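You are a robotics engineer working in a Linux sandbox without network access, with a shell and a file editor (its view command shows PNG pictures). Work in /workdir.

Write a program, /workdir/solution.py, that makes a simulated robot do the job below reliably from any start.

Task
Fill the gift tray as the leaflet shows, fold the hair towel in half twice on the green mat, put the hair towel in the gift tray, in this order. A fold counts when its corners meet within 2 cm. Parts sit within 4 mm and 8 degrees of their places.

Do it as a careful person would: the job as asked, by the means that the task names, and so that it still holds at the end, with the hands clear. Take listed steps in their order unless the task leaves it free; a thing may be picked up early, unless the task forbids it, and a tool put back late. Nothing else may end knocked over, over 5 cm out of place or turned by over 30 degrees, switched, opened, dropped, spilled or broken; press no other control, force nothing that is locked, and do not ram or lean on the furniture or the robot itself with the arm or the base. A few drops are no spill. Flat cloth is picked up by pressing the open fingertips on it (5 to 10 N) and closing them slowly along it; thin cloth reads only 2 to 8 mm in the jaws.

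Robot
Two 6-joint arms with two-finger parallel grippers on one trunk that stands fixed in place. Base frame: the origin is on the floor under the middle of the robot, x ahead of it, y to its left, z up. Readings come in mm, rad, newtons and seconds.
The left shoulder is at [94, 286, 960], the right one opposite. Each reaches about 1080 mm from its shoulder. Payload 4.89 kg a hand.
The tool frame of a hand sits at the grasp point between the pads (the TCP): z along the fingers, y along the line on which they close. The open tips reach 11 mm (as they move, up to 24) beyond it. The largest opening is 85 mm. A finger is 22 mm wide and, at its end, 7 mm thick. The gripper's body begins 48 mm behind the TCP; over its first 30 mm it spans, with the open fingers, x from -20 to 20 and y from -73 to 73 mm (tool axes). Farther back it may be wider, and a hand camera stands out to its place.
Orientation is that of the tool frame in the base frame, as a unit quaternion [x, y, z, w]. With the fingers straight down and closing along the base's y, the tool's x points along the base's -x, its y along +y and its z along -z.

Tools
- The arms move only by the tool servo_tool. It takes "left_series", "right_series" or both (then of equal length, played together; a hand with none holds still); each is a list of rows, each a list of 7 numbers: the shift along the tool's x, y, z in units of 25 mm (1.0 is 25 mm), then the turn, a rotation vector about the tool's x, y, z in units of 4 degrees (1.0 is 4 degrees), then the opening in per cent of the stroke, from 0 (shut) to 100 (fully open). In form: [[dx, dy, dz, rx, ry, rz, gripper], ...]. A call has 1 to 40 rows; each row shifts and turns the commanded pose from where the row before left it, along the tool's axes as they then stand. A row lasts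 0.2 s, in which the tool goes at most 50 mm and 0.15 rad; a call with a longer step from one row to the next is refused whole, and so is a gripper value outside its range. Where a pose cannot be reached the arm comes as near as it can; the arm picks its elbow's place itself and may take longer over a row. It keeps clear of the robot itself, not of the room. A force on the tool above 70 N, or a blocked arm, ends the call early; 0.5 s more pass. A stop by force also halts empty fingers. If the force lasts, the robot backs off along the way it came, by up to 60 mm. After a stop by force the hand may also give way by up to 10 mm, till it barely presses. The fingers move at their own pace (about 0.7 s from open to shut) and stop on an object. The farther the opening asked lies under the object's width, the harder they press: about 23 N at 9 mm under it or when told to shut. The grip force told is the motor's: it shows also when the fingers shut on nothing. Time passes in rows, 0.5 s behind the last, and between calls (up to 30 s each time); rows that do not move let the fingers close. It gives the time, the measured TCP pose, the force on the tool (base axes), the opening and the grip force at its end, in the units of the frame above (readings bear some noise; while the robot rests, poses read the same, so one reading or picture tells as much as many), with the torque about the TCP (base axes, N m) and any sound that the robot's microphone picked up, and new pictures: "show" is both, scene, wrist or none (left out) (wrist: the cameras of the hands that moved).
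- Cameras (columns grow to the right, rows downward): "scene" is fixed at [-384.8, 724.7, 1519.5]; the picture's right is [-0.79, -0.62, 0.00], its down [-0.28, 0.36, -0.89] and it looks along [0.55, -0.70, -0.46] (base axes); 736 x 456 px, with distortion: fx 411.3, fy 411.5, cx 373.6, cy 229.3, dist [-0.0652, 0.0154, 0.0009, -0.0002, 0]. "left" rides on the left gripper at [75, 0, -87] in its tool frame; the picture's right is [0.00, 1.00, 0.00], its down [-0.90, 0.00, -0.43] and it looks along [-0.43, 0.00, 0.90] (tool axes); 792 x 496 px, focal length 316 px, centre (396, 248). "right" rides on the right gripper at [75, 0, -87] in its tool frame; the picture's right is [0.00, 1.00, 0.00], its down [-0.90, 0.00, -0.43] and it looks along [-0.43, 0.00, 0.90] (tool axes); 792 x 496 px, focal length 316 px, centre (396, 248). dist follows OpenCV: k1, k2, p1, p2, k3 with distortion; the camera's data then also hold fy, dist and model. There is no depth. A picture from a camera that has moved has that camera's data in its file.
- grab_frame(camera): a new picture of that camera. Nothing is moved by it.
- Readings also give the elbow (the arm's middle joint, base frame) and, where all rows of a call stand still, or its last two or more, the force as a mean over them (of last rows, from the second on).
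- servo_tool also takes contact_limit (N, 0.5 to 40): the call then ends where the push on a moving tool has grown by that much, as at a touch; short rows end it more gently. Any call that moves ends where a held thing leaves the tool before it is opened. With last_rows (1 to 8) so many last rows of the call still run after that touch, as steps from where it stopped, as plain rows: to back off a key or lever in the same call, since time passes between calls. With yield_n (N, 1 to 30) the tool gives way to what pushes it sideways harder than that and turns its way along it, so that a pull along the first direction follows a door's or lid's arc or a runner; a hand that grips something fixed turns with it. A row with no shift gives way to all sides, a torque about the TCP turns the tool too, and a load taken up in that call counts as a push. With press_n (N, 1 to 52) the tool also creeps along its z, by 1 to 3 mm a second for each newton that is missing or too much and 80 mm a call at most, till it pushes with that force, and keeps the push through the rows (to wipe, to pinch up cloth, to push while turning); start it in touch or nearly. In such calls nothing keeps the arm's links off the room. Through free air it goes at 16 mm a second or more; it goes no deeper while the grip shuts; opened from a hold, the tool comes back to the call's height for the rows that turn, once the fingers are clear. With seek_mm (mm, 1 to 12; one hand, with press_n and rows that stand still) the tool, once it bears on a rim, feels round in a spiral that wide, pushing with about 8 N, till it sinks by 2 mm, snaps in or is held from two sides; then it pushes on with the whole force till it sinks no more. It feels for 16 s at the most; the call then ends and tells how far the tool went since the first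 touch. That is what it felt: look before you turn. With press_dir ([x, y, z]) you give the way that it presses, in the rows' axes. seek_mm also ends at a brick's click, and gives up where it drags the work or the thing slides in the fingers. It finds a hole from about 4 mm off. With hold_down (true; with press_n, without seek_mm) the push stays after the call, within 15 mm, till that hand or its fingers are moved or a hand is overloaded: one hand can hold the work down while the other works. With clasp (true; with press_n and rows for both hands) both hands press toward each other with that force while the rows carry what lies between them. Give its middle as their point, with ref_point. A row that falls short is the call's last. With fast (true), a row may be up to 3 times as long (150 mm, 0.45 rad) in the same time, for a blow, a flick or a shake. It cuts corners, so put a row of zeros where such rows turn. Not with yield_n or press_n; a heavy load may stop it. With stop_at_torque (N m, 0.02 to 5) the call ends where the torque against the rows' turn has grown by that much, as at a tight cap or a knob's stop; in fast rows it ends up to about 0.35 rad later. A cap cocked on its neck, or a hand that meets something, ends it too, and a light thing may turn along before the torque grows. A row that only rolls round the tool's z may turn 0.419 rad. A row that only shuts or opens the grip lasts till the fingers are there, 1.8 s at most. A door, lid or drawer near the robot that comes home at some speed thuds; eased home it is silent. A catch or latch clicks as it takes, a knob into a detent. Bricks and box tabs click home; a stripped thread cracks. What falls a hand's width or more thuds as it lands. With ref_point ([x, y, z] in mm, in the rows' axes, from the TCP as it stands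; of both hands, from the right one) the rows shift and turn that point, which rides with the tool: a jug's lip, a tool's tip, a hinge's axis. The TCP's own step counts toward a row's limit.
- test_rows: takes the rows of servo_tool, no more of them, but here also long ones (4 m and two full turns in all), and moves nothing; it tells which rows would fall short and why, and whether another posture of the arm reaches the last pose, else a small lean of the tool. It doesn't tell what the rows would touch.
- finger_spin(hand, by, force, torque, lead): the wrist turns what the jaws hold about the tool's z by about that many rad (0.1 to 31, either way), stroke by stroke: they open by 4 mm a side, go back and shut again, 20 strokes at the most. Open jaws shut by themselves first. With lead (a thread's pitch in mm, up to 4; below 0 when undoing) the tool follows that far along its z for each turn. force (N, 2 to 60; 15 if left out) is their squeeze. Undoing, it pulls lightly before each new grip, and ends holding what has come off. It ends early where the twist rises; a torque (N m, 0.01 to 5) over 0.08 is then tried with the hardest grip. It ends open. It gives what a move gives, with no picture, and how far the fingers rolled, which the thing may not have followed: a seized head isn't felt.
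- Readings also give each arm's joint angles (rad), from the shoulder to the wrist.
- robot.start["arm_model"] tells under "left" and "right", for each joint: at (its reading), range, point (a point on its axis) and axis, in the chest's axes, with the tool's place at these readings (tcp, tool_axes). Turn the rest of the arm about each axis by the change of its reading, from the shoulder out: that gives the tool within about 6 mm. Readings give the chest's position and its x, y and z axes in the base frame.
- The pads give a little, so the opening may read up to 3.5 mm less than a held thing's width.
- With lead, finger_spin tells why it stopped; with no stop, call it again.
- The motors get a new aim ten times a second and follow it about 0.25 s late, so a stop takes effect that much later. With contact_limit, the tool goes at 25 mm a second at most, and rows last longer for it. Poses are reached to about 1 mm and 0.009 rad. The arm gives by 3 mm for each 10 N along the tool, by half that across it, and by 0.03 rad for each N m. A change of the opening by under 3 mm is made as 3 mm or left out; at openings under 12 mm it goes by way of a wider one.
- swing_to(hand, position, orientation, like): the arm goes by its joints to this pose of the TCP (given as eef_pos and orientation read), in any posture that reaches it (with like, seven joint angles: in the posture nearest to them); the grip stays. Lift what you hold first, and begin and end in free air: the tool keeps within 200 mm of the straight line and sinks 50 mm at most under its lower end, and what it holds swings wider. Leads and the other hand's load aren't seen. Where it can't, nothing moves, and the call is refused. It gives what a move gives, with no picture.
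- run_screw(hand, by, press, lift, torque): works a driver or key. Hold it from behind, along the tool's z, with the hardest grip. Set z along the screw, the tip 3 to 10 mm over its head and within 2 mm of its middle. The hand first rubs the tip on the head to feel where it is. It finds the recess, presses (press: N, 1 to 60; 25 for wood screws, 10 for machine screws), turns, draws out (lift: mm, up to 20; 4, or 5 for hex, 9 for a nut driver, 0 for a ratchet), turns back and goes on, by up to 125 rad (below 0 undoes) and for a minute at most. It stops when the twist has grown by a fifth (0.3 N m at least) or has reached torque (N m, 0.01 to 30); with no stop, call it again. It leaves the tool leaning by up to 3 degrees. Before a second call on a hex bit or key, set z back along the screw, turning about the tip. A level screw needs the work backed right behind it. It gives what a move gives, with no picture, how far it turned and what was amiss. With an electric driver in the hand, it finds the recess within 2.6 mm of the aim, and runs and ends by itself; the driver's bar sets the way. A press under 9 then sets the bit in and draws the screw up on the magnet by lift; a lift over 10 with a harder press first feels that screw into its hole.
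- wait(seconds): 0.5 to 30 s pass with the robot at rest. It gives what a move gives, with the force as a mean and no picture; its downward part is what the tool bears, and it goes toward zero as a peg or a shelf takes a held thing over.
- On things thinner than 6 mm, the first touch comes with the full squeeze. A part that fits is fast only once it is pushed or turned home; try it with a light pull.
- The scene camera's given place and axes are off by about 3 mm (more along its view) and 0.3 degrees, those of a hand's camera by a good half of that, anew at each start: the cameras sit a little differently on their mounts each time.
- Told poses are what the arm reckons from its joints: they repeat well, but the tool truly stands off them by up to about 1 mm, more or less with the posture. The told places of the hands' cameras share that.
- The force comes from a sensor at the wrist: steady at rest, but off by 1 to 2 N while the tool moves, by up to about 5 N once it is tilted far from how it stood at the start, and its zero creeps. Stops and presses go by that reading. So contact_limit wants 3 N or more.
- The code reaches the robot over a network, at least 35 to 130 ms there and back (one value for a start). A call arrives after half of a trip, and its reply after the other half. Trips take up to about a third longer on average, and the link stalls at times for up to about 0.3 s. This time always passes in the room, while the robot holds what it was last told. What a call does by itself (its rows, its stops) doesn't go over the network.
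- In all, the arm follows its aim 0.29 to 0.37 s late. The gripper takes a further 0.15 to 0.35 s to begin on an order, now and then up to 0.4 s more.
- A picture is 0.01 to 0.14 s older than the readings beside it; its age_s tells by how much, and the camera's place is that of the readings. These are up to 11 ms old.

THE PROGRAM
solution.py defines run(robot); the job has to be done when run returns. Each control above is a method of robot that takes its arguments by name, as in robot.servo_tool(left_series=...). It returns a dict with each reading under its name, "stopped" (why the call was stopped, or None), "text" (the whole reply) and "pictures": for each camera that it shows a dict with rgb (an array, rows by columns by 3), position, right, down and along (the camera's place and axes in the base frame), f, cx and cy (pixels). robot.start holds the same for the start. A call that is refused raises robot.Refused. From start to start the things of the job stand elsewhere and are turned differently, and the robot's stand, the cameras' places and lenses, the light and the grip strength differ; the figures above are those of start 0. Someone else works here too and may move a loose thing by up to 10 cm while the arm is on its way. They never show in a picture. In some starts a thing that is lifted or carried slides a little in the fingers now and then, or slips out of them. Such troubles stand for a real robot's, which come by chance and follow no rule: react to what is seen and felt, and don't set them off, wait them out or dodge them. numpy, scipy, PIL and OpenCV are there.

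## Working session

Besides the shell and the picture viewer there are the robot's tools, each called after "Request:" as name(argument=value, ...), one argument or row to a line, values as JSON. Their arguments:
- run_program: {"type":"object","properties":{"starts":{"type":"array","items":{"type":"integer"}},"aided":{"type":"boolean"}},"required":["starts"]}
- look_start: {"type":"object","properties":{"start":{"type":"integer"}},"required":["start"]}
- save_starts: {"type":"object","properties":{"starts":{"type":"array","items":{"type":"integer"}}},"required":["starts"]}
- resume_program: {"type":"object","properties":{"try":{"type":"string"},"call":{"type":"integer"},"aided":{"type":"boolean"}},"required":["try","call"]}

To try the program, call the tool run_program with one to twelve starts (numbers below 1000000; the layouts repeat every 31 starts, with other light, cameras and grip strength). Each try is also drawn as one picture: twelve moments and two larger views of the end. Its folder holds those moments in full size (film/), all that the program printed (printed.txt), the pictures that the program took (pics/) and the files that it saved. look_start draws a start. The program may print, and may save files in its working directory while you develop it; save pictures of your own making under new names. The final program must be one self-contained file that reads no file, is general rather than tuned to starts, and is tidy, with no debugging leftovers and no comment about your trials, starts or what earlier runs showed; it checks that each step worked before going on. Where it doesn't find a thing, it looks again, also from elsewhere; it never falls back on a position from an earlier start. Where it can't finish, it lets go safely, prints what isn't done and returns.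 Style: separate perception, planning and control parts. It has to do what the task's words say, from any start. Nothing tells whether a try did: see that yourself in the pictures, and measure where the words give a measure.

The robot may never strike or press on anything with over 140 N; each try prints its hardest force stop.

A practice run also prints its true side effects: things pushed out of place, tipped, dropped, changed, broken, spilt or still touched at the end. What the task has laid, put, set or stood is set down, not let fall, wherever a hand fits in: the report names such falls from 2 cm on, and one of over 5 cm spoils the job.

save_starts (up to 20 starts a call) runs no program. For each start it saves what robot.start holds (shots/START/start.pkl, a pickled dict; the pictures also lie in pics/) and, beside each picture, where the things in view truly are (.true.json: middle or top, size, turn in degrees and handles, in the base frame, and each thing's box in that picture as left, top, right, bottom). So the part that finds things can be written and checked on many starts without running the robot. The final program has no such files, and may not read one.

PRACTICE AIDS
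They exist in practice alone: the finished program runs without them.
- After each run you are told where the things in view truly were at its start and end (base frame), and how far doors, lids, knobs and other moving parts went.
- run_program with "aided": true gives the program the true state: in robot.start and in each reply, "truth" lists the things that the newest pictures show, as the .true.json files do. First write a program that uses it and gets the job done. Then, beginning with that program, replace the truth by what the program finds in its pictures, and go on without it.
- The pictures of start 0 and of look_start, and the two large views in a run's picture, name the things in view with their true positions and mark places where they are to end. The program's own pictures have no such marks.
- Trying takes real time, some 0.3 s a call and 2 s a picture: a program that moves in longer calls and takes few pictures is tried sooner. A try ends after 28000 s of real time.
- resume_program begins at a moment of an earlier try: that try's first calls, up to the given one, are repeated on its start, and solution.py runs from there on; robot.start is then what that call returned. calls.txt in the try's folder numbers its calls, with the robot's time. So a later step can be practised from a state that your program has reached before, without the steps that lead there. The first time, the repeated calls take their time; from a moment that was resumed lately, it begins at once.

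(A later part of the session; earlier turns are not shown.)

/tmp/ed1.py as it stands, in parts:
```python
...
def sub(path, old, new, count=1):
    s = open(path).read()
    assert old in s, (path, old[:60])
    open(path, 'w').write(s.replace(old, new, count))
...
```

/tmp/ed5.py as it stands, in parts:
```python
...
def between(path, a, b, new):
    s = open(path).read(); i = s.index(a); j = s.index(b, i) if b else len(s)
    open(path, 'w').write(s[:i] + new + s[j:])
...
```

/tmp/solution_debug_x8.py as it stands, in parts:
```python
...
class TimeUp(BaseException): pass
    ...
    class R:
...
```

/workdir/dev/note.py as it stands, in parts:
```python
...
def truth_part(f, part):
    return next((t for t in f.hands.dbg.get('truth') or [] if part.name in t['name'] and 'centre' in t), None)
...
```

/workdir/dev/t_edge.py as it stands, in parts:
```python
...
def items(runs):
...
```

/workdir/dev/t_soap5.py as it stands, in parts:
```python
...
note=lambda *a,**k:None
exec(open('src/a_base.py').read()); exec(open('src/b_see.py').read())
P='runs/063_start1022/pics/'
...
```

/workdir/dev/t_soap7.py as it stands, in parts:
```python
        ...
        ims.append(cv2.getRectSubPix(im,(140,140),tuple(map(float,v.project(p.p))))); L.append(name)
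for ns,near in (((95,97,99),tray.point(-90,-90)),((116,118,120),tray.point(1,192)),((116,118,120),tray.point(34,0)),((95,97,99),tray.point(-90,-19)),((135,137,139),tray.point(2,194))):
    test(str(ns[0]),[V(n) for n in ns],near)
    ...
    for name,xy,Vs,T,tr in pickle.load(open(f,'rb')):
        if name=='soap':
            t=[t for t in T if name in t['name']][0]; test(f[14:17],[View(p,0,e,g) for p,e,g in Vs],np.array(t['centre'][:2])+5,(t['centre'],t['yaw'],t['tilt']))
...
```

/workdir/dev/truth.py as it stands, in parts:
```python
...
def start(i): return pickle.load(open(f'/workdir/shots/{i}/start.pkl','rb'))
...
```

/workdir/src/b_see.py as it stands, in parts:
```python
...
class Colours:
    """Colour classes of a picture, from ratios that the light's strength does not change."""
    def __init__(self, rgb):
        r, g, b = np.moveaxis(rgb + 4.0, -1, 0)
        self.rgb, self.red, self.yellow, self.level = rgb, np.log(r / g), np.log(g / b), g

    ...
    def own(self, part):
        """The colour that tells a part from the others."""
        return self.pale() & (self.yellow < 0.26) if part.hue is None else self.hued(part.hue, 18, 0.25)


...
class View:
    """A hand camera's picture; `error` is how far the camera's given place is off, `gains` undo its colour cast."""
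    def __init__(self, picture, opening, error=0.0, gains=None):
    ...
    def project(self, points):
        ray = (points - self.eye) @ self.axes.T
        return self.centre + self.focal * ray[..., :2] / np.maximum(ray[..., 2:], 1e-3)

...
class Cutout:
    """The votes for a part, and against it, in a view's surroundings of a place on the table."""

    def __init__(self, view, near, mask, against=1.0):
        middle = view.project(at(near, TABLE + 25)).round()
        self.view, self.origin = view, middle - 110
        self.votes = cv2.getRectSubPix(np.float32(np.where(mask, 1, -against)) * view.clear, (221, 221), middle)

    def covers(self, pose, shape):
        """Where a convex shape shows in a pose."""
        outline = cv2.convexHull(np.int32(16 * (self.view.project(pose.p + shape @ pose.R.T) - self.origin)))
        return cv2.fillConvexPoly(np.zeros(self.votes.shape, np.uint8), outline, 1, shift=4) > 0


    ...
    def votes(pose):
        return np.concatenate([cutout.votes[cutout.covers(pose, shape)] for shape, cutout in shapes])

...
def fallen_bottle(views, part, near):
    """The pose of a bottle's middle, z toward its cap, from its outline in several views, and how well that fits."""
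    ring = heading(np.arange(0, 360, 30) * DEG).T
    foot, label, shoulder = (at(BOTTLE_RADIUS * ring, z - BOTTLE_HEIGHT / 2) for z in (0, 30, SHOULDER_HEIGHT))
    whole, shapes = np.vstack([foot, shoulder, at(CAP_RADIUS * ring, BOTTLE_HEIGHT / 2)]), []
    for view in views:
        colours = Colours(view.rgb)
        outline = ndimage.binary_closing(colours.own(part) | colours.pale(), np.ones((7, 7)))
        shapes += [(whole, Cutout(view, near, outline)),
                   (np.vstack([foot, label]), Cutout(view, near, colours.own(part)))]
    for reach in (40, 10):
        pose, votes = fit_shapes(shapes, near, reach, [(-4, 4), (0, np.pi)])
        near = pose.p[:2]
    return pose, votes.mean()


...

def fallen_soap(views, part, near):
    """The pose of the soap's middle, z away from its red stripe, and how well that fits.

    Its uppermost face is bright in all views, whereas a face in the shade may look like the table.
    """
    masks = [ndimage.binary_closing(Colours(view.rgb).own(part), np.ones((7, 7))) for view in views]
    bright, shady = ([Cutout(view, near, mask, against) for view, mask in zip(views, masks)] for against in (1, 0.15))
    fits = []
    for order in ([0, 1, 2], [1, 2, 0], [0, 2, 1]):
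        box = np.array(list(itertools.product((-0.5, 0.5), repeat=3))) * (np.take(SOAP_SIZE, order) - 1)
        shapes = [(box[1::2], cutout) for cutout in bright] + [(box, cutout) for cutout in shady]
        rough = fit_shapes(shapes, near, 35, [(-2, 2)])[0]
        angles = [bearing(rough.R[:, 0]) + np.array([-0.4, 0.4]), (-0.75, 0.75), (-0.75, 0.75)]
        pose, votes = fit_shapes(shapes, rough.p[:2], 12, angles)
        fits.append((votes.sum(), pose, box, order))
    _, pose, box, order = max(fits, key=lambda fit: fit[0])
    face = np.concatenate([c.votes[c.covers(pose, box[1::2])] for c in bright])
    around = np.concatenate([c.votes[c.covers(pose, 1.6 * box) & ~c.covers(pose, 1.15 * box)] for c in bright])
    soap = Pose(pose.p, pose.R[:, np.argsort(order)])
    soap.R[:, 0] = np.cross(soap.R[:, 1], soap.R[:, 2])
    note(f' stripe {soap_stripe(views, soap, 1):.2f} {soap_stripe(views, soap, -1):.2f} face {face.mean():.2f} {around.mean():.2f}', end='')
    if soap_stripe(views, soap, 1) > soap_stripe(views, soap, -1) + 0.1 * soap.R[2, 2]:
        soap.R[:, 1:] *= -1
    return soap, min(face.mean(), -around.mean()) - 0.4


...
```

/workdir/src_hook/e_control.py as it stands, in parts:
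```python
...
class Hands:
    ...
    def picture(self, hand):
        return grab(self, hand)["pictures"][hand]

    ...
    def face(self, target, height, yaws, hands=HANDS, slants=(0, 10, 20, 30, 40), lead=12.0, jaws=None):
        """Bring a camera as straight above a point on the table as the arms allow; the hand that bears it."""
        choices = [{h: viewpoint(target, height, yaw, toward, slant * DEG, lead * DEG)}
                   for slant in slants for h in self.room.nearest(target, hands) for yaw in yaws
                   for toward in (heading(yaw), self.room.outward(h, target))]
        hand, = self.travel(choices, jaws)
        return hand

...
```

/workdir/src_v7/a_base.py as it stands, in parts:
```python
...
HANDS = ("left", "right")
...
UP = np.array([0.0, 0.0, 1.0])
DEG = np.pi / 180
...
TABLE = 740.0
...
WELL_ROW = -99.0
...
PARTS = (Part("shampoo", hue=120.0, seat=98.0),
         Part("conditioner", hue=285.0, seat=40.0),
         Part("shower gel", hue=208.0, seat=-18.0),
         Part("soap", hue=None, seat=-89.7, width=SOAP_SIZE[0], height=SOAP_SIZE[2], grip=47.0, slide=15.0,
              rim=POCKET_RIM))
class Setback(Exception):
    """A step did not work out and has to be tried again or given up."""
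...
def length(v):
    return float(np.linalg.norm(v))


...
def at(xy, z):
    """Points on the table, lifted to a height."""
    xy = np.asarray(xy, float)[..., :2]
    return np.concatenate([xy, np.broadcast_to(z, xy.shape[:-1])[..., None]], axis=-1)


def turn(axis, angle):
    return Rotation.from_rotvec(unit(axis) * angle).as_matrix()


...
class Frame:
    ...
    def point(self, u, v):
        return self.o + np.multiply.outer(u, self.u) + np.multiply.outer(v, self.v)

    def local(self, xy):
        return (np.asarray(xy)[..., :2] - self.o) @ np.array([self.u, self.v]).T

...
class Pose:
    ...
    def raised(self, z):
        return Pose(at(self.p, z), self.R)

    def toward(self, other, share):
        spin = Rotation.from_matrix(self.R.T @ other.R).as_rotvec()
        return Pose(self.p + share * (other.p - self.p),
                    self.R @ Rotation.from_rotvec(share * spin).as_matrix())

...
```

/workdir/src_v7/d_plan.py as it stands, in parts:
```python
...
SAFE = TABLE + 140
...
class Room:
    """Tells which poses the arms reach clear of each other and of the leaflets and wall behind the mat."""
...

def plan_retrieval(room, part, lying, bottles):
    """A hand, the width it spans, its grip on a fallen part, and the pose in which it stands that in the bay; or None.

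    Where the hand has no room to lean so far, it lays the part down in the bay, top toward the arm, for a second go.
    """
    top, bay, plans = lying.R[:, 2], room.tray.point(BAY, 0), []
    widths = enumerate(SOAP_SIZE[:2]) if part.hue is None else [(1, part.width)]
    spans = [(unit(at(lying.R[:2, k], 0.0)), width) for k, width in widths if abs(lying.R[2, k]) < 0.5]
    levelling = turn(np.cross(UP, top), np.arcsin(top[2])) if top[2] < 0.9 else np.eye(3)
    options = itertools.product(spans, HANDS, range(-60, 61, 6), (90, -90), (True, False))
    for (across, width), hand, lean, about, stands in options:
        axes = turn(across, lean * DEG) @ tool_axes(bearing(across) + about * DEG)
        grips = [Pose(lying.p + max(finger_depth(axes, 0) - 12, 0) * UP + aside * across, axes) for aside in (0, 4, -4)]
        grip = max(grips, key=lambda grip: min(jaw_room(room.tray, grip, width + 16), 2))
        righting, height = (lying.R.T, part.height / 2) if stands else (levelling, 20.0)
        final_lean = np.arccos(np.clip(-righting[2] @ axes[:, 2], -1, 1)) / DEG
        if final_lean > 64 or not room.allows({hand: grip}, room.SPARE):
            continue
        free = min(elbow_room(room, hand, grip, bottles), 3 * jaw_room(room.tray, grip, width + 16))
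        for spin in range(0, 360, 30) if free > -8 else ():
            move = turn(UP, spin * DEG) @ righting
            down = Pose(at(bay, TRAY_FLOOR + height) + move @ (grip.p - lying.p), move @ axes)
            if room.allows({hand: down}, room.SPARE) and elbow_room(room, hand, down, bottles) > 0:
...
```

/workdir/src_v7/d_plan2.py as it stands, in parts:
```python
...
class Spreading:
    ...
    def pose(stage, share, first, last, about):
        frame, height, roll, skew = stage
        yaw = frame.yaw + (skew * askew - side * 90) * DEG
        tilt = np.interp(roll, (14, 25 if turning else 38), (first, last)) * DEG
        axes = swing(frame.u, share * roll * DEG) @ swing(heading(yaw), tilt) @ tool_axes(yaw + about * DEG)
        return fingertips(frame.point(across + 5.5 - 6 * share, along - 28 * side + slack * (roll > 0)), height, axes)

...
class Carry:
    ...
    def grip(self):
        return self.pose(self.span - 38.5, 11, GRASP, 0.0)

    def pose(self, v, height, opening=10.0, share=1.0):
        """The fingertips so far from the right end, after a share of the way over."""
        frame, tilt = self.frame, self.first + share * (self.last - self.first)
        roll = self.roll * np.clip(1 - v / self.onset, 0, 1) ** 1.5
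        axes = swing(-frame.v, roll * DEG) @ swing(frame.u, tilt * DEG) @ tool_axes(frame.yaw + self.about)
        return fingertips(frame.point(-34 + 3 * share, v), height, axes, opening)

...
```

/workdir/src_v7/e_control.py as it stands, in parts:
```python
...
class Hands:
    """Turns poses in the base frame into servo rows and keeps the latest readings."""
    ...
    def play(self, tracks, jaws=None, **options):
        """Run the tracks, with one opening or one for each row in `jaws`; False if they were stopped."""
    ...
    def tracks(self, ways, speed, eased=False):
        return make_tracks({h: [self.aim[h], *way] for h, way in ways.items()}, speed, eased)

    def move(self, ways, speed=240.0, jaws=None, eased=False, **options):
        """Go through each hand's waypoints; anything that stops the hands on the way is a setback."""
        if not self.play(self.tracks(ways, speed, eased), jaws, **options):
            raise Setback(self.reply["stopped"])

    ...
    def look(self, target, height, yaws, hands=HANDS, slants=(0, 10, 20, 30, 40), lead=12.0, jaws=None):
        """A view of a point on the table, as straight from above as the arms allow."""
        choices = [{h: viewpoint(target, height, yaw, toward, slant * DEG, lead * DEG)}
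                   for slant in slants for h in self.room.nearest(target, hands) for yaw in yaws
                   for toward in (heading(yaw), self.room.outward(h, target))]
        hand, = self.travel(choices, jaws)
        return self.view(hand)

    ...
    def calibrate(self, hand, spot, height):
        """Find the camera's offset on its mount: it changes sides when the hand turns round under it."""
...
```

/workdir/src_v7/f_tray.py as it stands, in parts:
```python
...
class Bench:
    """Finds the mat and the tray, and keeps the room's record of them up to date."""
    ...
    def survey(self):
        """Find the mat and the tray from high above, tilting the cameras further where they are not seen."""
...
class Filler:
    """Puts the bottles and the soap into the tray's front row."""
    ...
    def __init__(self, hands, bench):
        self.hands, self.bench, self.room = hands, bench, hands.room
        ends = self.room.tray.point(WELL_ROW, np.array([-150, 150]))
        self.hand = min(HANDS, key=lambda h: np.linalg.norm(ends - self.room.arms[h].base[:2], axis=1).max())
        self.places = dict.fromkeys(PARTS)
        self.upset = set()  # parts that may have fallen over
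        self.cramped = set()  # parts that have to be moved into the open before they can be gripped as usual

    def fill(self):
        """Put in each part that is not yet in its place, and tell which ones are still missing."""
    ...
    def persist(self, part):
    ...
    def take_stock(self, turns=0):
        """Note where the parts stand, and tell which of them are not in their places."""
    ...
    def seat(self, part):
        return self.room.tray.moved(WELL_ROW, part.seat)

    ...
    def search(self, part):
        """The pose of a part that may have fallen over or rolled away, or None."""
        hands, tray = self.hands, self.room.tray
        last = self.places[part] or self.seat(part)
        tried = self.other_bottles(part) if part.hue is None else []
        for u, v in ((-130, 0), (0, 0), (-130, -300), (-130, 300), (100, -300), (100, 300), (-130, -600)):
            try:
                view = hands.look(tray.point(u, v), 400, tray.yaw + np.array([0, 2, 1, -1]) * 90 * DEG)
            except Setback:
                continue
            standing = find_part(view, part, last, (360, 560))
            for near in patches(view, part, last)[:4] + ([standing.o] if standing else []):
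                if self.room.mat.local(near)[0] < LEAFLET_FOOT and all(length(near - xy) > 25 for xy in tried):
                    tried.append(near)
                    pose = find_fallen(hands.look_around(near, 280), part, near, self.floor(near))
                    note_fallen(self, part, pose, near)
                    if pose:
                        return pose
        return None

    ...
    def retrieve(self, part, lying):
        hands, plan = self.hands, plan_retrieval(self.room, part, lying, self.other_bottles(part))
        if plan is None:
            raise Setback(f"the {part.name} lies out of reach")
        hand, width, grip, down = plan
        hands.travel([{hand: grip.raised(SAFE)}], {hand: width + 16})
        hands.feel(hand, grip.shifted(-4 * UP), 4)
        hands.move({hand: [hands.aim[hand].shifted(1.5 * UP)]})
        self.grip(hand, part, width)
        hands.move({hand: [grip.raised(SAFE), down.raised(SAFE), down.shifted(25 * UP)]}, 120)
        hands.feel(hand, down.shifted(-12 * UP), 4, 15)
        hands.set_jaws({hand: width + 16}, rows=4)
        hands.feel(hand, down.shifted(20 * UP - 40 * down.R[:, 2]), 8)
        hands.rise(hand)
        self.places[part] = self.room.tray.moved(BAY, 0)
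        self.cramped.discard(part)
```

View /workdir/view/a.png

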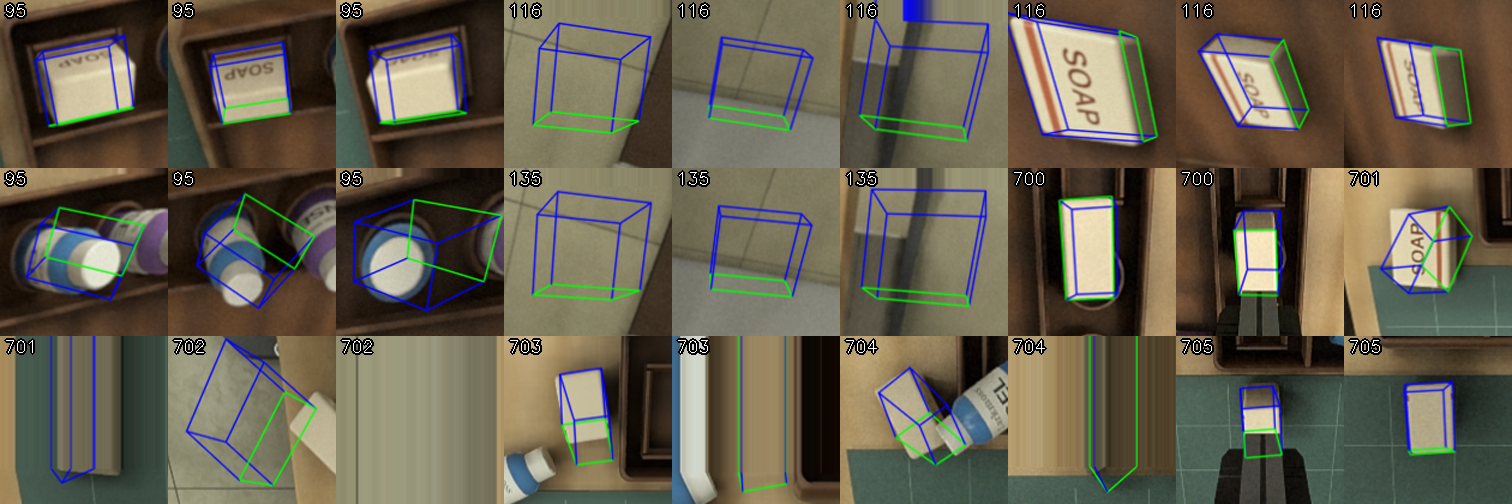

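```bash
cd /workdir && python3 - <<'E'
exec(open('/tmp/ed5.py').read().split("P='src/b_see")[0])
P='src/b_see.py'
sub(P,'''    def __init__(self, view, near, mask, against=1.0):
        middle = view.project(at(near, TABLE + 25)).round()
        self.view, self.origin = view, middle - 110
        self.votes = cv2.getRectSubPix(np.float32(np.where(mask, 1, -against)) * view.clear, (221, 221), middle)
''','''    def __init__(self, view, near, votes):
        middle = view.project(at(near, TABLE + 25)).round()
        self.view, self.origin = view, middle - 110
        self.votes = cv2.getRectSubPix(np.float32(votes) * view.clear, (221, 221), middle)
''')
sub(P,'''        shapes += [(whole, Cutout(view, near, outline)),
                   (np.vstack([foot, label]), Cutout(view, near, colours.own(part)))]
''','''        shapes += [(whole, Cutout(view, near, 2.0 * outline - 1)),
                   (np.vstack([foot, label]), Cutout(view, near, 2.0 * colours.own(part) - 1))]
''')
between(P,"    masks = [ndimage.binary_closing(Colours(view.rgb).own(part), np.ones((7, 7))) for view in views]","    fits = []",'''    bright, shady = [], []
    for view in views:
        colours = Colours(cv2.GaussianBlur(view.rgb, (0, 0), 0.8))
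        lit = ndimage.binary_closing(colours.own(part), np.ones((7, 7)))
        pallor = np.interp(colours.red + colours.yellow, (0.1, 0.15, 0.45, 0.62), (-SH, 1, 1, -SH))
        bright.append(Cutout(view, near, lit - 1.0))
        shady.append(Cutout(view, near, np.where(lit, 1, np.where(colours.level > 45, pallor, -SH))))
''')
sub(P,'''    face = np.concatenate([c.votes[c.covers(pose, box[1::2])] for c in bright])
    around = np.concatenate([c.votes[c.covers(pose, 1.6 * box) & ~c.covers(pose, 1.15 * box)] for c in bright])
''','''    face = np.concatenate([c.votes[c.covers(pose, box[1::2])] for c in bright])
    around = np.concatenate([c.votes[c.covers(pose, 1.6 * box) & ~c.covers(pose, 1.15 * box)] for c in bright])
''')
sub(P,"return soap, min(face.mean(), -around.mean()) - 0.4","return soap, min(1 + face.mean(), -around.mean()) - 0.7")
sub(P,"def fallen_soap(","SH = 0.15\n\n\ndef fallen_soap(")
s=open('dev/t_soap7.py').read().replace("if name=='soap':","if name=='soap' and f[14:17] in ('700','705'):").replace(",((135,137,139),tray.point(2,194))","")
open('dev/t_soap7.py','w').write(s)
E
rm -f view/a.png; python3 dev/t_soap7.py; sed -n '/^def note_fallen/,/^def /p;/^def grab/,/^def /p;/^def note_seat/,/^def /p;/^def note_stock/,/^def /p' dev/note.py
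```

```text
95 stripe 0.02 0.24 face -0.03 -1.00 -> [787. 293. 773.] z [ 0.54 -0.02  0.84] x [ 0.84  0.01 -0.54] 0.27  4s
116 stripe 0.07 0.05 face -0.07 -0.30 -> [840. 612. 805.] z [ 0.51 -0.69  0.51] x [-0.75 -0.06  0.66] -0.4  4s
116 stripe 0.01 0.40 face -0.02 -1.00 -> [914. 375. 758.] z [0.06 1.   0.02] x [ 0.06 -0.02  1.  ] 0.28  5s
95 stripe 0.07 0.04 face -0.81 -0.93 -> [783. 377. 791.] z [ 0.49 -0.71  0.51] x [-0.75 -0.04  0.66] -0.51  6s
700 stripe 0.00 0.00 face -0.03 -0.91 -> [503.  36. 797.] z [-0.64 -0.04  0.77] x [-0.04  1.    0.02] 0.21 ([498.0, 35.0, 787.0], -88.0, 0) 5s
705 stripe 0.00 0.00 face -0.01 -0.84 -> [785. 219. 780.] z [-0.09  0.77  0.63] x [-0.99 -0.03 -0.1 ] 0.14 ([782.0, 209.0, 767.0], -177.0, 90) 5s
def grab(hands, hand):
    hands.dbg = hands.robot.grab_frame(camera=hand); return hands.dbg
def note_open(f, both):
def note_seat(f, part):
    p = f.places[part]; print(f' {part.name[:4]}', p and f.seat(part).local(p.o).round(1).tolist(), end='')
def note_carry(f, part, way, stops):
def note_fallen(f, part, pose, near):
    t = truth_part(f, part)
    if t and pose: print('', t['tilt'], f.room.tray.local(np.array(t['centre'])).round().tolist(), 'near', round(length(near - t['centre'][:2])), pose and ((pose.p - t['centre']).round().astype(int).tolist(), round(np.degrees(np.arccos(min(1, pose.R[2, 2]))))))
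def note_stock(f):
def note_stock(f):
    for part in PARTS:
        t, p = truth_part(f, part), f.places[part]
        if t and t['tilt'] < 5 and (p is None or length(p.o - t['centre'][:2]) > 8): print(f' STOCK {part.name[:4]}', p and round(length(p.o - t['centre'][:2])), end='')
def note_hop(f, plan): pass
```

View /workdir/view/a.png

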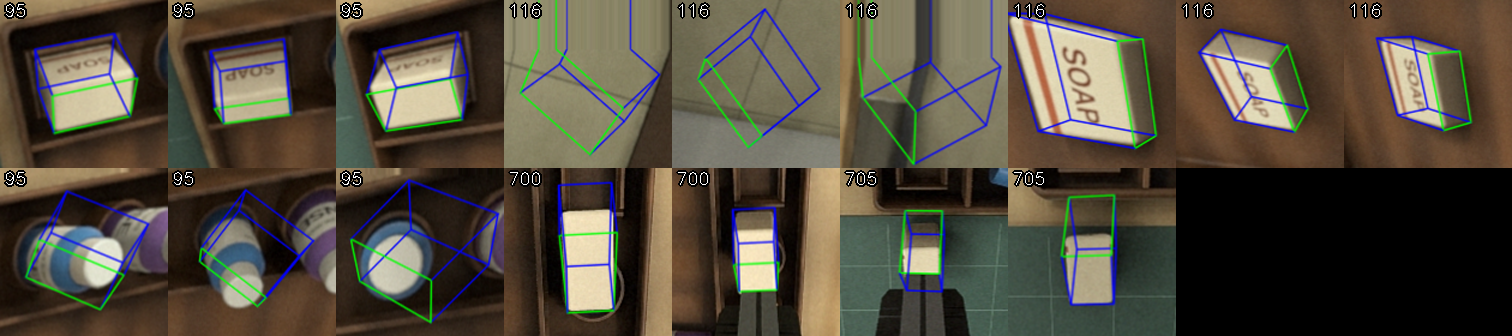

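```bash
cd /workdir && python3 - <<'E'
exec(open('/tmp/ed5.py').read().split("P='src/b_see")[0])
P='src/f_tray.py'
sub(P,'''        for u, v in ((-130, 0), (0, 0), (-130, -300), (-130, 300), (100, -300), (100, 300), (-130, -600)):
            try:
                view = hands.look(tray.point(u, v), 400, tray.yaw + np.array([0, 2, 1, -1]) * 90 * DEG)
''','''        yaws = tray.yaw + np.array([0, 180, 90, -90]) * DEG
        for u, v in ((-70, 0), (40, 0), (-130, -300), (-130, 300), (100, -300), (100, 300), (-130, -600)):
            try:
                view = hands.look(tray.point(u, v), 400, yaws, jaws=dict.fromkeys(HANDS, 0.0))
''')
sub(P,'''                    if pose:
                        return pose
''','''                    if pose and sum(length(pose.p[:2] - xy) < 40 for xy in self.empty) < 2:
                        return pose
''')
sub(P,'''        self.grip(hand, part, width)
        hands.move({hand: [grip.raised(SAFE), down''','''        self.empty.append(lying.p[:2])
        self.grip(hand, part, width)
        self.empty.pop()
        hands.move({hand: [grip.raised(SAFE), down''')
sub(P,'''before they can be gripped as usual
''','''before they can be gripped as usual
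        self.empty = []  # places where a part seemed to lie, but the fingers found none
''')
P='src/d_plan.py' if 'def plan_retrieval' in open('src/d_plan.py').read() else 'src/d_plan2.py'
sub(P,'''    levelling = turn(np.cross(UP, top), np.arcsin(top[2])) if top[2] < 0.9 else np.eye(3)
''','')
sub(P,'''        righting, height = (lying.R.T''','''        hinge = np.cross(UP, top) if top[2] > -0.9 else across * (1 if lean > 0 else -1)
        levelling = turn(hinge, np.arcsin(top[2])) if top[2] < 0.9 else np.eye(3)
        righting, height = (lying.R.T''')
E
cat > dev/x11.py <<'E'
import pickle
DROP, LOG = [0], []
def note_carry(f, part, way, stops):
    hands, h = f.hands, f.hand
    if part.hue is None and DROP[0]:
        DROP[0] = 0
        o = hands.room.tray.point(rng.uniform(-150, -80), rng.uniform(-110, -70))
        tr = hands.tracks({h: [stops[0], Pose(at(o, stops[0].p[2] - rng.uniform(0, 25)), stops[0].toward(stops[-1], rng.uniform(.5, 1)).R)]}, 120)[h]; tr = tr + tr[-1:] * 2
        hands.play({h: tr}, {h: [hands.jaws[h]] * (len(tr) - 5) + [45] * 5}); print('\nDROP', end=' '); raise Setback('x')
_ff, _init = find_fallen, View.__init__
def init(s, picture, opening, error=0., gains=None): _init(s, picture, opening, error, gains); s.raw = ({k: v for k, v in picture.items()}, opening, error, gains)
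View.__init__ = init
def find_fallen(views, part, near, foot):
    LOG.append((part.name, near, [v.raw for v in views], truth_part(F, part), vars(F.room.tray).copy())); pickle.dump(LOG, open('falls.pkl', 'wb'))
    return _ff(views, part, near, foot)
def run(robot):
    global rng, F
    rng = np.random.default_rng(int(robot.start['left_eef_pos'][0] * 10 + robot.start['right_eef_pos'][1] * 77) % 100000)
    hands = Hands(robot, Room(robot.start)); bench = Bench(hands); bench.survey(); F = Filler(hands, bench); F.take_stock(); hands.calibrate(F.hand, F.room.tray.point(WELL_ROW, 0), F.LOOK_HEIGHT)
    for p in PARTS[1:3]: F.persist(p)
    F.TRIES = 5
    for k in range(4):
        DROP[0] = 1; F.persist(PARTS[3]); t = truth_part(F, PARTS[3]); print(' END', t and (t['tilt'], F.seat(PARTS[3]).local(np.array(t['centre'])).round().tolist()))
        if PARTS[3] in F.upset or hands.reply['time'] > 420: break
E
sed -n '/^def truth_part/,/^def /p' dev/note.py; bash dev/b.sh dev/cfg.py dev/x11.py
```

```text
def truth_part(f, part):
    return next((t for t in f.hands.dbg.get('truth') or [] if part.name in t['name'] and 'centre' in t), None)
def note_seat(f, part):
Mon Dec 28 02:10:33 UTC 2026
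```

Request:
run_program(
  starts=[1100,1101,1102,1103,1104,1105],
  aided=true,
)

```text
start 1100: the program ran to its end; ended at 470 s after 241 calls; force stops 0; side effects: none; picture: runs/064_start1100/film.png
truly, at the start (base frame, mm): mini shampoo middle [636.0, 460.0, 782.0], turned -11.0 degrees; mini conditioner middle [651.0, 383.0, 782.0], turned -28.0 degrees; mini shower gel middle [662.0, 324.0, 782.0], turned -98.0 degrees; wrapped soap middle [647.0, 232.0, 760.0], turned -175.0 degrees; hair towel middle [777.0, -60.0, 763.0], its own corners [[770.0, -58.0, 746.0], [872.0, -159.0, 746.0], [879.0, 18.0, 745.0], [674.0, 84.0, 745.0]], 32% lying open; green mat top [775.0, -55.0, 742.0], turned -90.0 degrees; gift tray top [864.0, 335.0, 745.0], turned 180.0 degrees; gift tray middle [830.0, 335.0, 757.0], turned 180.0 degrees
truly, at the end (base frame, mm): mini shampoo middle [636.0, 460.0, 782.0], turned -11.0 degrees; mini conditioner middle [732.0, 376.0, 787.0], turned -28.0 degrees; mini shower gel middle [732.0, 316.0, 787.0], turned -99.0 degrees; wrapped soap middle [671.0, 246.0, 754.0], turned -178.0 degrees; hair towel middle [777.0, -60.0, 763.0], its own corners [[770.0, -58.0, 746.0], [872.0, -159.0, 746.0], [879.0, 18.0, 745.0], [674.0, 84.0, 745.0]], 32% lying open; green mat top [775.0, -55.0, 742.0], turned -90.0 degrees; gift tray top [864.0, 335.0, 745.0], turned 180.0 degrees; red mailer left inner wall middle [733.0, -461.0, 741.0], turned to -0.0 degrees (shut 90.0, open 0.0); red mailer left wall top middle [733.0, -490.0, 741.0], turned to -0.0 degrees (shut 90.0, open 0.0); red mailer left outer wall middle [733.0, -520.0, 741.0], turned to -0.0 degrees (shut 90.0, open 0.0); red mailer left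 back ear middle [809.0, -528.0, 741.0], turned to 0.0 degrees (shut 90.0, open 0.0); red mailer left front ear middle [656.0, -528.0, 741.0], turned to -0.0 degrees (shut 90.0, open 0.0); red mailer left lid wing middle [888.0, -539.0, 741.0], turned to 0.0 degrees (shut 90.0, open 0.0)
truly, parts that move: red mailer left front ear turns from 90 (shut) to 0 (open) degrees: -0 at the start, -0 to -0 on the way, -0 at the end; red mailer front wall turns from 90 (shut) to 0 (open) degrees: 0 at the start, 0 to 0 on the way, 0 at the end; red mailer left inner wall turns from 90 (shut) to 0 (open) degrees: -0 at the start, -0 to -0 on the way, -0 at the end; red mailer left wall top turns from 90 (shut) to 0 (open) degrees: -0 at the start, -0 to -0 on the way, -0 at the end; red mailer left outer wall turns from 90 (shut) to 0 (open) degrees: -0 at the start, -0 to -0 on the way, -0 at the end; red mailer left back ear turns from 90 (shut) to 0 (open) degrees: 0 at the start, 0 to 0 on the way, 0 at the end; red mailer left lid wing turns from 90 (shut) to 0 (open) degrees: 0 at the start, 0 to 0 on the way, 0 at the end
 cond [-0.5, 0.2] show [-0.2, 0.5]
DROP Trying again: x
 stripe 0.02 0.02 face -0.40 -0.94 fallen -0.10 stripe 0.06 0.06 face -0.79 -0.98 fallen -0.49 stripe 0.01 0.00 face 0.00 -0.21 fallen -0.49 stripe 0.08 0.10 face -0.69 -0.90 fallen -0.39 stripe 0.08 0.02 face -0.18 -0.97 fallen 0.12 90 [-159.0, -88.0] near 66 ([18, -4, 50], 59)
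Trying again: the soap lies out of reach
 stripe 0.02 0.01 face -0.39 -0.94 fallen -0.09 stripe 0.06 0.07 face -0.80 -0.97 fallen -0.50 stripe 0.01 0.07 face -0.59 -0.93 fallen -0.29 stripe 0.11 0.06 face -0.09 -0.97 fallen 0.21 90 [-159.0, -88.0] near 66 ([17, -7, 49], 59)
Trying again: the soap lies out of reach
 stripe 0.01 0.01 face -0.43 -0.94 fallen -0.13 stripe 0.06 0.06 face -0.84 -0.98 fallen -0.54 stripe 0.01 0.06 face -0.72 -0.93 fallen -0.42 stripe 0.06 0.03 face -0.17 -0.96 fallen 0.13 90 [-159.0, -88.0] near 66 ([17, -7, 50], 61)
Trying again: the soap lies out of reach
 stripe 0.01 0.01 face -0.40 -0.93 fallen -0.10 stripe 0.03 0.05 face -0.82 -0.98 fallen -0.52 stripe 0.16 0.08 face -0.49 -0.97 fallen -0.19 stripe 0.01 0.01 face -0.00 -0.21 fallen -0.49 stripe 0.08 0.14 face -0.73 -0.90 fallen -0.43 stripe 0.08 0.15 face -0.38 -0.98 fallen -0.08 stripe 0.03 0.08 face -0.15 -0.35 fallen -0.35 stripe 0.10 0.02 face -0.50 -0.87 fallen -0.20 stripe 0.01 0.01 face -0.11 -0.53 fallen -0.17 stripe 0.01 0.02 face -0.59 -0.90 fallen -0.29 stripe 0.01 0.05 face -0.15 -0.53 fallen -0.17 END (90, [-60.0, 1.0])

start 1101: the program ran to its end; ended at 132 s after 92 calls; force stops 0; side effects: none; picture: runs/064_start1101/film.png
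truly, at the start (base frame, mm): mini shampoo middle [643.0, 389.0, 782.0], turned -105.0 degrees; mini conditioner middle [633.0, 328.0, 782.0], turned -96.0 degrees; mini shower gel middle [642.0, 251.0, 782.0], turned -89.0 degrees; wrapped soap middle [619.0, 179.0, 760.0], turned -176.0 degrees; hair towel middle [817.0, -228.0, 763.0], its own corners [[814.0, -244.0, 745.0], [926.0, -331.0, 749.0], [898.0, -110.0, 745.0], [695.0, -98.0, 745.0]], 35% lying open; green mat top [775.0, -105.0, 742.0], turned -90.0 degrees; gift tray top [864.0, 285.0, 745.0], turned 180.0 degrees; gift tray middle [830.0, 285.0, 757.0], turned 180.0 degrees
truly, at the end (base frame, mm): mini conditioner middle [733.0, 325.0, 787.0], turned -96.0 degrees; mini shower gel middle [734.0, 267.0, 787.0], turned -89.0 degrees; wrapped soap middle [672.0, 187.0, 760.0], turned -178.0 degrees; hair towel middle [817.0, -228.0, 763.0], its own corners [[814.0, -244.0, 745.0], [926.0, -331.0, 749.0], [898.0, -110.0, 745.0], [695.0, -98.0, 745.0]], 35% lying open; green mat top [775.0, -105.0, 742.0], turned -90.0 degrees; gift tray top [864.0, 285.0, 745.0], turned 180.0 degrees; gift tray middle [830.0, 285.0, 757.0], turned 180.0 degrees; gift leaflet middle [1139.0, 25.0, 873.0], turned -90.0 degrees; red mailer left front ear middle [656.0, -578.0, 741.0], turned to -0.0 degrees (shut 90.0, open 0.0); red mailer left inner wall middle [733.0, -511.0, 741.0], turned to -0.0 degrees (shut 90.0, open 0.0); red mailer left wall top middle [733.0, -540.0, 741.0], turned to -0.0 degrees (shut 90.0, open 0.0); red mailer left outer wall middle [733.0, -570.0, 741.0], turned to -0.0 degrees (shut 90.0, open 0.0); red mailer front wall middle [655.0, -685.0, 741.0], turned to 0.0 degrees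 (shut 90.0, open 0.0)
truly, parts that move: red mailer left front ear turns from 90 (shut) to 0 (open) degrees: -0 at the start, -0 to -0 on the way, -0 at the end; red mailer left inner wall turns from 90 (shut) to 0 (open) degrees: -0 at the start, -0 to -0 on the way, -0 at the end; red mailer left wall top turns from 90 (shut) to 0 (open) degrees: -0 at the start, -0 to -0 on the way, -0 at the end; red mailer left outer wall turns from 90 (shut) to 0 (open) degrees: -0 at the start, -0 to -0 on the way, -0 at the end; red mailer front wall turns from 90 (shut) to 0 (open) degrees: 0 at the start, 0 to 0 on the way, 0 at the end
 cond [1.2, -0.5] show [1.2, 0.2]
DROP Trying again: x
 stripe 0.01 0.01 face -0.15 -0.99 fallen 0.15 0 [-160.0, -98.0] near 4 ([-11, 6, 25], 60)
Trying again: the soap lies out of reach
 stripe 0.01 0.01 face -0.19 -0.98 fallen 0.11 0 [-160.0, -98.0] near 4 ([-11, 8, 28], 60)
Trying again: the soap lies out of reach
 stripe 0.01 0.01 face -0.19 -0.99 fallen 0.11 0 [-160.0, -98.0] near 4 ([-10, 5, 24], 61)
Trying again: the soap lies out of reach
 stripe 0.01 0.01 face -0.15 -0.99 fallen 0.15 0 [-160.0, -97.0] near 4 ([-11, 3, 21], 60)
Trying again: the soap lies out of reach
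 END (0, [-61.0, -8.0])

start 1102: the program ran to its end; ended at 242 s after 129 calls; force stops 0; side effects: none; picture: runs/064_start1102/film.png
truly, at the start (base frame, mm): mini shampoo middle [328.0, -40.0, 782.0], turned 164.0 degrees; mini conditioner middle [441.0, -79.0, 782.0], turned 117.0 degrees; mini shower gel middle [508.0, -54.0, 782.0], turned 59.0 degrees; wrapped soap middle [574.0, -64.0, 760.0], turned -1.0 degrees; hair towel middle [955.0, 61.0, 763.0], its own corners [[966.0, 45.0, 745.0], [1069.0, 152.0, 746.0], [835.0, 145.0, 745.0], [810.0, -13.0, 745.0]], 34% lying open; green mat top [855.0, 75.0, 742.0], turned 0.0 degrees; gift tray top [465.0, 164.0, 745.0], turned -90.0 degrees; gift leaflet middle [760.0, 409.0, 873.0], turned -4.0 degrees; gift tray middle [465.0, 130.0, 757.0], turned -90.0 degrees
truly, at the end (base frame, mm): mini shampoo middle [328.0, -40.0, 782.0], turned 164.0 degrees; mini conditioner middle [428.0, 31.0, 787.0], turned 117.0 degrees; mini shower gel middle [486.0, 33.0, 787.0], turned 59.0 degrees; wrapped soap middle [555.0, 29.0, 779.0], turned -45.0 degrees; hair towel middle [955.0, 61.0, 763.0], its own corners [[966.0, 45.0, 745.0], [1069.0, 152.0, 746.0], [835.0, 145.0, 745.0], [810.0, -13.0, 745.0]], 34% lying open; green mat top [855.0, 75.0, 742.0], turned 0.0 degrees; gift tray top [466.0, 165.0, 745.0], turned -90.0 degrees; gift leaflet middle [760.0, 409.0, 873.0], turned -4.0 degrees; red mailer left inner wall middle [1261.0, 33.0, 741.0], turned to -0.0 degrees (shut 90.0, open 0.0)
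truly, parts that move: red mailer left inner wall turns from 90 (shut) to 0 (open) degrees: -0 at the start, -0 to -0 on the way, -0 at the end
 cond [-0.9, -0.5] show [-0.5, 0.2]
DROP Trying again: x
 stripe 0.03 0.20 face -0.04 -0.99 fallen 0.26 43 [-103.0, -86.0] near 4 ([1, -2, 3], 50)
 [l lean 18>34 free 2]Trying again: the soap is not in the jaws
 stripe 0.02 0.20 face -0.04 -0.99 fallen 0.26 39 [-103.0, -87.0] near 4 ([1, -1, 2], 46)
 [l lean 18>62 free 25]Trying again: the soap is not in the jaws
 stripe 0.06 0.04 face -0.17 -0.80 fallen 0.10 39 [-101.0, -86.0] near 345 ([-336, 139, 26], 60)
Trying again: the soap lies out of reach
 stripe 0.02 0.22 face -0.03 -0.99 fallen 0.27 39 [-102.0, -87.0] near 5 ([1, -2, 0], 43)
 stripe 0.01 0.01 face -0.23 -0.61 fallen -0.09 stripe 0.02 0.02 face -0.10 -0.51 fallen -0.19 stripe 0.03 0.02 face -0.22 -0.78 fallen 0.08 39 [-102.0, -87.0] near 420 ([272, 302, -4], 57)
Trying again: the soap lies out of reach
 END (39, [-3.0, 3.0])

start 1103: the program ran to its end; ended at 389 s after 207 calls; force stops 0; side effects: none; picture: runs/064_start1103/film.png
truly, at the start (base frame, mm): mini shampoo middle [330.0, -89.0, 782.0], turned 41.0 degrees; mini conditioner middle [432.0, -75.0, 782.0], turned -3.0 degrees; mini shower gel middle [497.0, -56.0, 782.0], turned -2.0 degrees; wrapped soap middle [561.0, -56.0, 760.0], turned -17.0 degrees; hair towel middle [905.0, 54.0, 763.0], its own corners [[912.0, 45.0, 746.0], [1016.0, 150.0, 746.0], [797.0, 144.0, 745.0], [758.0, -53.0, 745.0]], 35% lying open; green mat top [855.0, 75.0, 742.0], turned 0.0 degrees; gift tray top [465.0, 164.0, 745.0], turned -90.0 degrees; gift leaflet middle [796.0, 433.0, 873.0], turned -10.0 degrees; gift tray middle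 [465.0, 130.0, 757.0], turned -90.0 degrees
truly, at the end (base frame, mm): mini shampoo middle [330.0, -89.0, 782.0], turned 41.0 degrees; mini conditioner middle [425.0, 31.0, 787.0], turned -3.0 degrees; mini shower gel middle [483.0, 33.0, 787.0], turned 0.0 degrees; wrapped soap middle [534.0, 26.0, 777.0], turned -153.0 degrees; hair towel middle [905.0, 54.0, 763.0], its own corners [[912.0, 45.0, 746.0], [1016.0, 150.0, 746.0], [797.0, 144.0, 745.0], [758.0, -53.0, 745.0]], 35% lying open; gift tray top [465.0, 164.0, 745.0], turned -90.0 degrees; gift tray middle [465.0, 130.0, 757.0], turned -90.0 degrees
 cond [-0.9, 0.2] show [-0.1, -0.4]
DROP Trying again: x
 stripe 0.00 0.40 face -0.01 -0.92 fallen 0.22 90 [-107.0, -68.0] near 5 ([0, 0, 1], 84)
 [l lean 42>36 free 11]Trying again: the soap is not in the jaws
 stripe 0.00 0.41 face -0.01 -0.94 fallen 0.24 90 [-106.0, -68.0] near 7 ([0, 1, 0], 87)
 [l lean 36>33 free 9]Trying again: the soap is not in the jaws
 stripe 0.00 0.41 face -0.01 -0.94 fallen 0.24 90 [-107.0, -68.0] near 7 ([0, 0, 0], 85)
 stripe 0.02 0.02 face -0.06 -0.49 fallen -0.21 stripe 0.02 0.01 face -1.00 -0.98 fallen -0.70 stripe 0.04 0.04 face -0.39 -0.82 fallen -0.09 stripe 0.01 0.03 face -0.01 -0.21 fallen -0.49 stripe 0.01 0.02 face -0.29 -0.81 fallen 0.01 90 [-107.0, -68.0] near 294 ([-302, 125, 29], 57)
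 [l lean 0>57 free 100]Trying again: the soap is not in the jaws
 stripe 0.00 0.40 face -0.01 -0.94 fallen 0.24 90 [-106.0, -68.0] near 7 ([0, 0, 0], 89)
 stripe 0.02 0.02 face -0.07 -0.49 fallen -0.21 stripe 0.03 0.01 face -1.00 -0.98 fallen -0.70 stripe 0.03 0.03 face -0.44 -0.76 fallen -0.14 stripe 0.01 0.04 face -0.00 -0.21 fallen -0.49 stripe 0.01 0.03 face -0.01 -0.21 fallen -0.49 stripe 0.01 0.01 face -0.03 -0.19 fallen -0.51 stripe 0.02 0.03 face -0.27 -0.80 fallen 0.03 90 [-106.0, -68.0] near 293 ([-301, 124, 28], 57)
Trying again: the soap lies out of reach
 END (90, [-7.0, 22.0])

start 1104: the program ran to its end; ended at 510 s after 314 calls; force stops 0; side effects: none; picture: runs/064_start1104/film.png
truly, at the start (base frame, mm): mini shampoo middle [611.0, 472.0, 782.0], turned -113.0 degrees; mini conditioner middle [650.0, 383.0, 782.0], turned -91.0 degrees; mini shower gel middle [648.0, 324.0, 782.0], turned -73.0 degrees; wrapped soap middle [630.0, 243.0, 760.0], turned -146.0 degrees; hair towel middle [773.0, -60.0, 763.0], its own corners [[771.0, -71.0, 745.0], [896.0, -151.0, 749.0], [824.0, 72.0, 745.0], [651.0, 53.0, 745.0]], 34% lying open; green mat top [775.0, -55.0, 742.0], turned -90.0 degrees; gift tray top [864.0, 335.0, 745.0], turned 180.0 degrees
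truly, at the end (base frame, mm): mini shampoo middle [611.0, 472.0, 782.0], turned -113.0 degrees; mini conditioner middle [730.0, 377.0, 787.0], turned -92.0 degrees; mini shower gel middle [729.0, 319.0, 787.0], turned -74.0 degrees; wrapped soap middle [728.0, 246.0, 765.0], turned 179.0 degrees; hair towel middle [773.0, -60.0, 763.0], its own corners [[771.0, -71.0, 745.0], [896.0, -151.0, 749.0], [824.0, 72.0, 745.0], [651.0, 53.0, 745.0]], 34% lying open; green mat top [775.0, -55.0, 742.0], turned -90.0 degrees; gift tray top [862.0, 335.0, 745.0], turned 179.0 degrees; gift tray middle [828.0, 336.0, 757.0], turned 179.0 degrees; red mailer left front ear middle [656.0, -528.0, 741.0], turned to -0.0 degrees (shut 90.0, open 0.0); red mailer front wall middle [655.0, -635.0, 741.0], turned to 0.0 degrees (shut 90.0, open 0.0); red mailer left inner wall middle [733.0, -461.0, 741.0], turned to -0.0 degrees (shut 90.0, open 0.0); red mailer left outer wall middle [733.0, -520.0, 741.0], turned to -0.0 degrees (shut 90.0, open 0.0); gift leaflet middle [1128.0, -14.0, 873.0], turned -81.0 degrees
truly, parts that move: red mailer left front ear turns from 90 (shut) to 0 (open) degrees: -0 at the start, -0 to -0 on the way, -0 at the end; red mailer front wall turns from 90 (shut) to 0 (open) degrees: 0 at the start, 0 to 0 on the way, 0 at the end; red mailer left inner wall turns from 90 (shut) to 0 (open) degrees: -0 at the start, -0 to -0 on the way, -0 at the end; red mailer left wall top turns from 90 (shut) to 0 (open) degrees: -0 at the start, -0 to -0 on the way, -0 at the end; red mailer left outer wall turns from 90 (shut) to 0 (open) degrees: -0 at the start, -0 to -0 on the way, -0 at the end
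 cond [-1.1, -0.8] show [-0.7, -0.5]
DROP Trying again: x
 stripe 0.01 0.01 face -0.13 -0.99 fallen 0.17 0 [-170.0, -99.0] near 6 ([-15, 2, 22], 60)
Trying again: the soap lies out of reach
 stripe 0.01 0.01 face -0.15 -0.99 fallen 0.15 0 [-170.0, -100.0] near 6 ([-11, 1, 21], 56)
 [l lean 12>45 free 39]Trying again: the soap is not in the jaws
 stripe 0.00 0.01 face -0.12 -1.00 fallen 0.18 0 [-171.0, -22.0] near 4 ([-9, -6, 19], 52)
 [l lean 0>52 free 29] stripe 0.02 0.02 face -0.02 -1.00 fallen 0.28 0 [46.0, 26.0] near 12 ([-5, -3, 2], 17)
 soap [-0.2, -1.9] END (0, [1.0, 1.0])

DROP Trying again: x
 stripe 0.02 0.04 face -0.03 -1.00 fallen 0.27 0 [-98.0, -89.0] near 6 ([-2, -1, -1], 5)
 EARLY soap 18.7 [-1.  0.  2.] [-0.5  5.2] STOP run:2160>persist:1551>put_in:1624>is_home:1688 stopped in row 2 (left hand): it sank and bears again, or is held from {'l': ([731, 242, 793], [-1.0, 0.0, 1.0]), 'r': ([480, -460, 1080], [1.0, -1.0, -0.0])}
 SEEK [0.4 3.6 0.9] time: 263.6
left_eef_pos: [730.8, 241.7, 792.9]
left_orientation: [0.714, 0.7, 0.001, -0.002]
left_wrist_force: [-1.2, 0.0, 0.7]
left_mean force: [-1.11, 0.15,  soap [0.0, 3.2] END (0, [0.0, 6.0])

DROP Trying again: x
 stripe 0.01 0.39 face -0.02 -1.00 fallen 0.28 44 [-93.0, -89.0] near 4 ([-2, -1, -2], 43)
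 [l lean 36>7 free 8] stripe 0.04 0.09 face -0.02 -1.00 fallen 0.28 0 [40.0, 6.0] near 5 ([-4, -1, -2], 15)
 soap [-0.6, -1.5] END (0, [0.0, 1.0])

DROP Trying again: x
 stripe 0.03 0.07 face -0.01 -1.00 fallen 0.29 0 [-99.0, -89.0] near 5 ([-1, 0, -2], 4)
 EARLY soap 18.6 [-1. -1.  1.] [0.3 5.5]Trying again: the soap does not go into its place
 stripe 0.03 0.03 face -0.01 -1.00 fallen 0.29 0 [-99.0, -89.0] near 6 ([-1, 0, -3], 5)
 EARLY soap 18.4 [-1.  0.  1.] [-1.7  3.5]Trying again: the soap does not go into its place
 stripe 0.03 0.06 face -0.01 -1.00 fallen 0.29 0 [-99.0, -89.0] near 6 ([-1, 0, -2], 6)
 EARLY soap 17.7 [-0. -1.  1.] [0.3 2.3] STOP run:2160>persist:1551>put_in:1624>is_home:1688 stopped in row 2 (left hand): it sank and bears again, or is held from {'l': ([727, 244, 792], [-0.0, -0.0, 1.0]), 'r': ([480, -460, 1081], [1.0, -0.0, -0.0])}
 SEEK [-1.1  2.6 -0.4] time: 505.5
left_eef_pos: [726.9, 244.1, 791.6]
left_orientation: [0.712, 0.702, 0.001, 0.001]
left_wrist_force: [-0.2, -0.4, 1.1]
left_mean force: [-0.87, 0.13 soap [-2.2, 2.4] END (0, [-0.0, 5.0])

start 1105: the program ran to its end; ended at 264 s after 133 calls; force stops 0; side effects: none; picture: runs/064_start1105/film.png
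truly, at the start (base frame, mm): mini shampoo middle [406.0, -67.0, 782.0], turned 59.0 degrees; mini conditioner middle [504.0, -160.0, 782.0], turned -127.0 degrees; mini shower gel middle [465.0, -96.0, 782.0], turned -148.0 degrees; wrapped soap middle [433.0, -138.0, 760.0], turned 39.0 degrees; hair towel middle [829.0, -282.0, 761.0], its own corners [[833.0, -297.0, 745.0], [980.0, -239.0, 747.0], [751.0, -161.0, 745.0], [660.0, -291.0, 745.0]], 36% lying open; green mat top [799.0, -269.0, 742.0], turned -45.0 degrees; gift tray top [586.0, 70.0, 745.0], turned -135.0 degrees; gift tray middle [562.0, 46.0, 757.0], turned -135.0 degrees; gift leaflet middle [944.0, 92.0, 873.0], turned -49.0 degrees
truly, at the end (base frame, mm): mini shampoo middle [406.0, -67.0, 782.0], turned 59.0 degrees; mini conditioner middle [464.0, 5.0, 787.0], turned -127.0 degrees; mini shower gel middle [506.0, -37.0, 787.0], turned -147.0 degrees; wrapped soap middle [573.0, 60.0, 759.0], turned -140.0 degrees; hair towel middle [829.0, -282.0, 761.0], its own corners [[833.0, -297.0, 745.0], [980.0, -239.0, 747.0], [751.0, -161.0, 745.0], [660.0, -291.0, 745.0]], 36% lying open; green mat top [799.0, -269.0, 742.0], turned -45.0 degrees; gift tray top [586.0, 70.0, 745.0], turned -135.0 degrees; gift tray middle [562.0, 46.0, 757.0], turned -135.0 degrees; gift leaflet middle [944.0, 92.0, 873.0], turned -49.0 degrees
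 STOCK soap None cond [-0.9, 0.1] show [-0.7, 0.1] STOCK soap NoneTrying again: the soap is not in the jaws
 stripe 0.03 0.02 face -0.08 -1.00 fallen 0.22 0 [-185.0, -86.0] near 5 ([-11, -2, 9], 47)
 [l lean 0>47 free 40] stripe 0.25 0.08 face -0.10 -0.83 fallen 0.13 90 [32.0, -3.0] near 5 ([-4, 2, 24], 56)
Trying again: the soap lies out of reach
 stripe 0.36 0.11 face -0.05 -0.84 fallen 0.14 90 [32.0, -3.0] near 5 ([-2, -1, 14], 52)
 [l lean 18>35 free 60] stripe 0.39 0.10 face -0.04 -0.90 fallen 0.20 90 [18.0, 2.0] near 2 ([-1, 4, 12], 100)
Trying again: the soap lies out of reach
 stripe 0.39 0.08 face -0.04 -0.90 fallen 0.20 90 [17.0, 2.0] near 1 ([-1, 4, 10], 100)
Trying again: the soap lies out of reach
 stripe 0.38 0.08 face -0.03 -0.90 fallen 0.20 90 [17.0, 1.0] near 2 ([-1, 3, 8], 93)
Trying again: the soap lies out of reach
 END (90, [116.0, 91.0])
```

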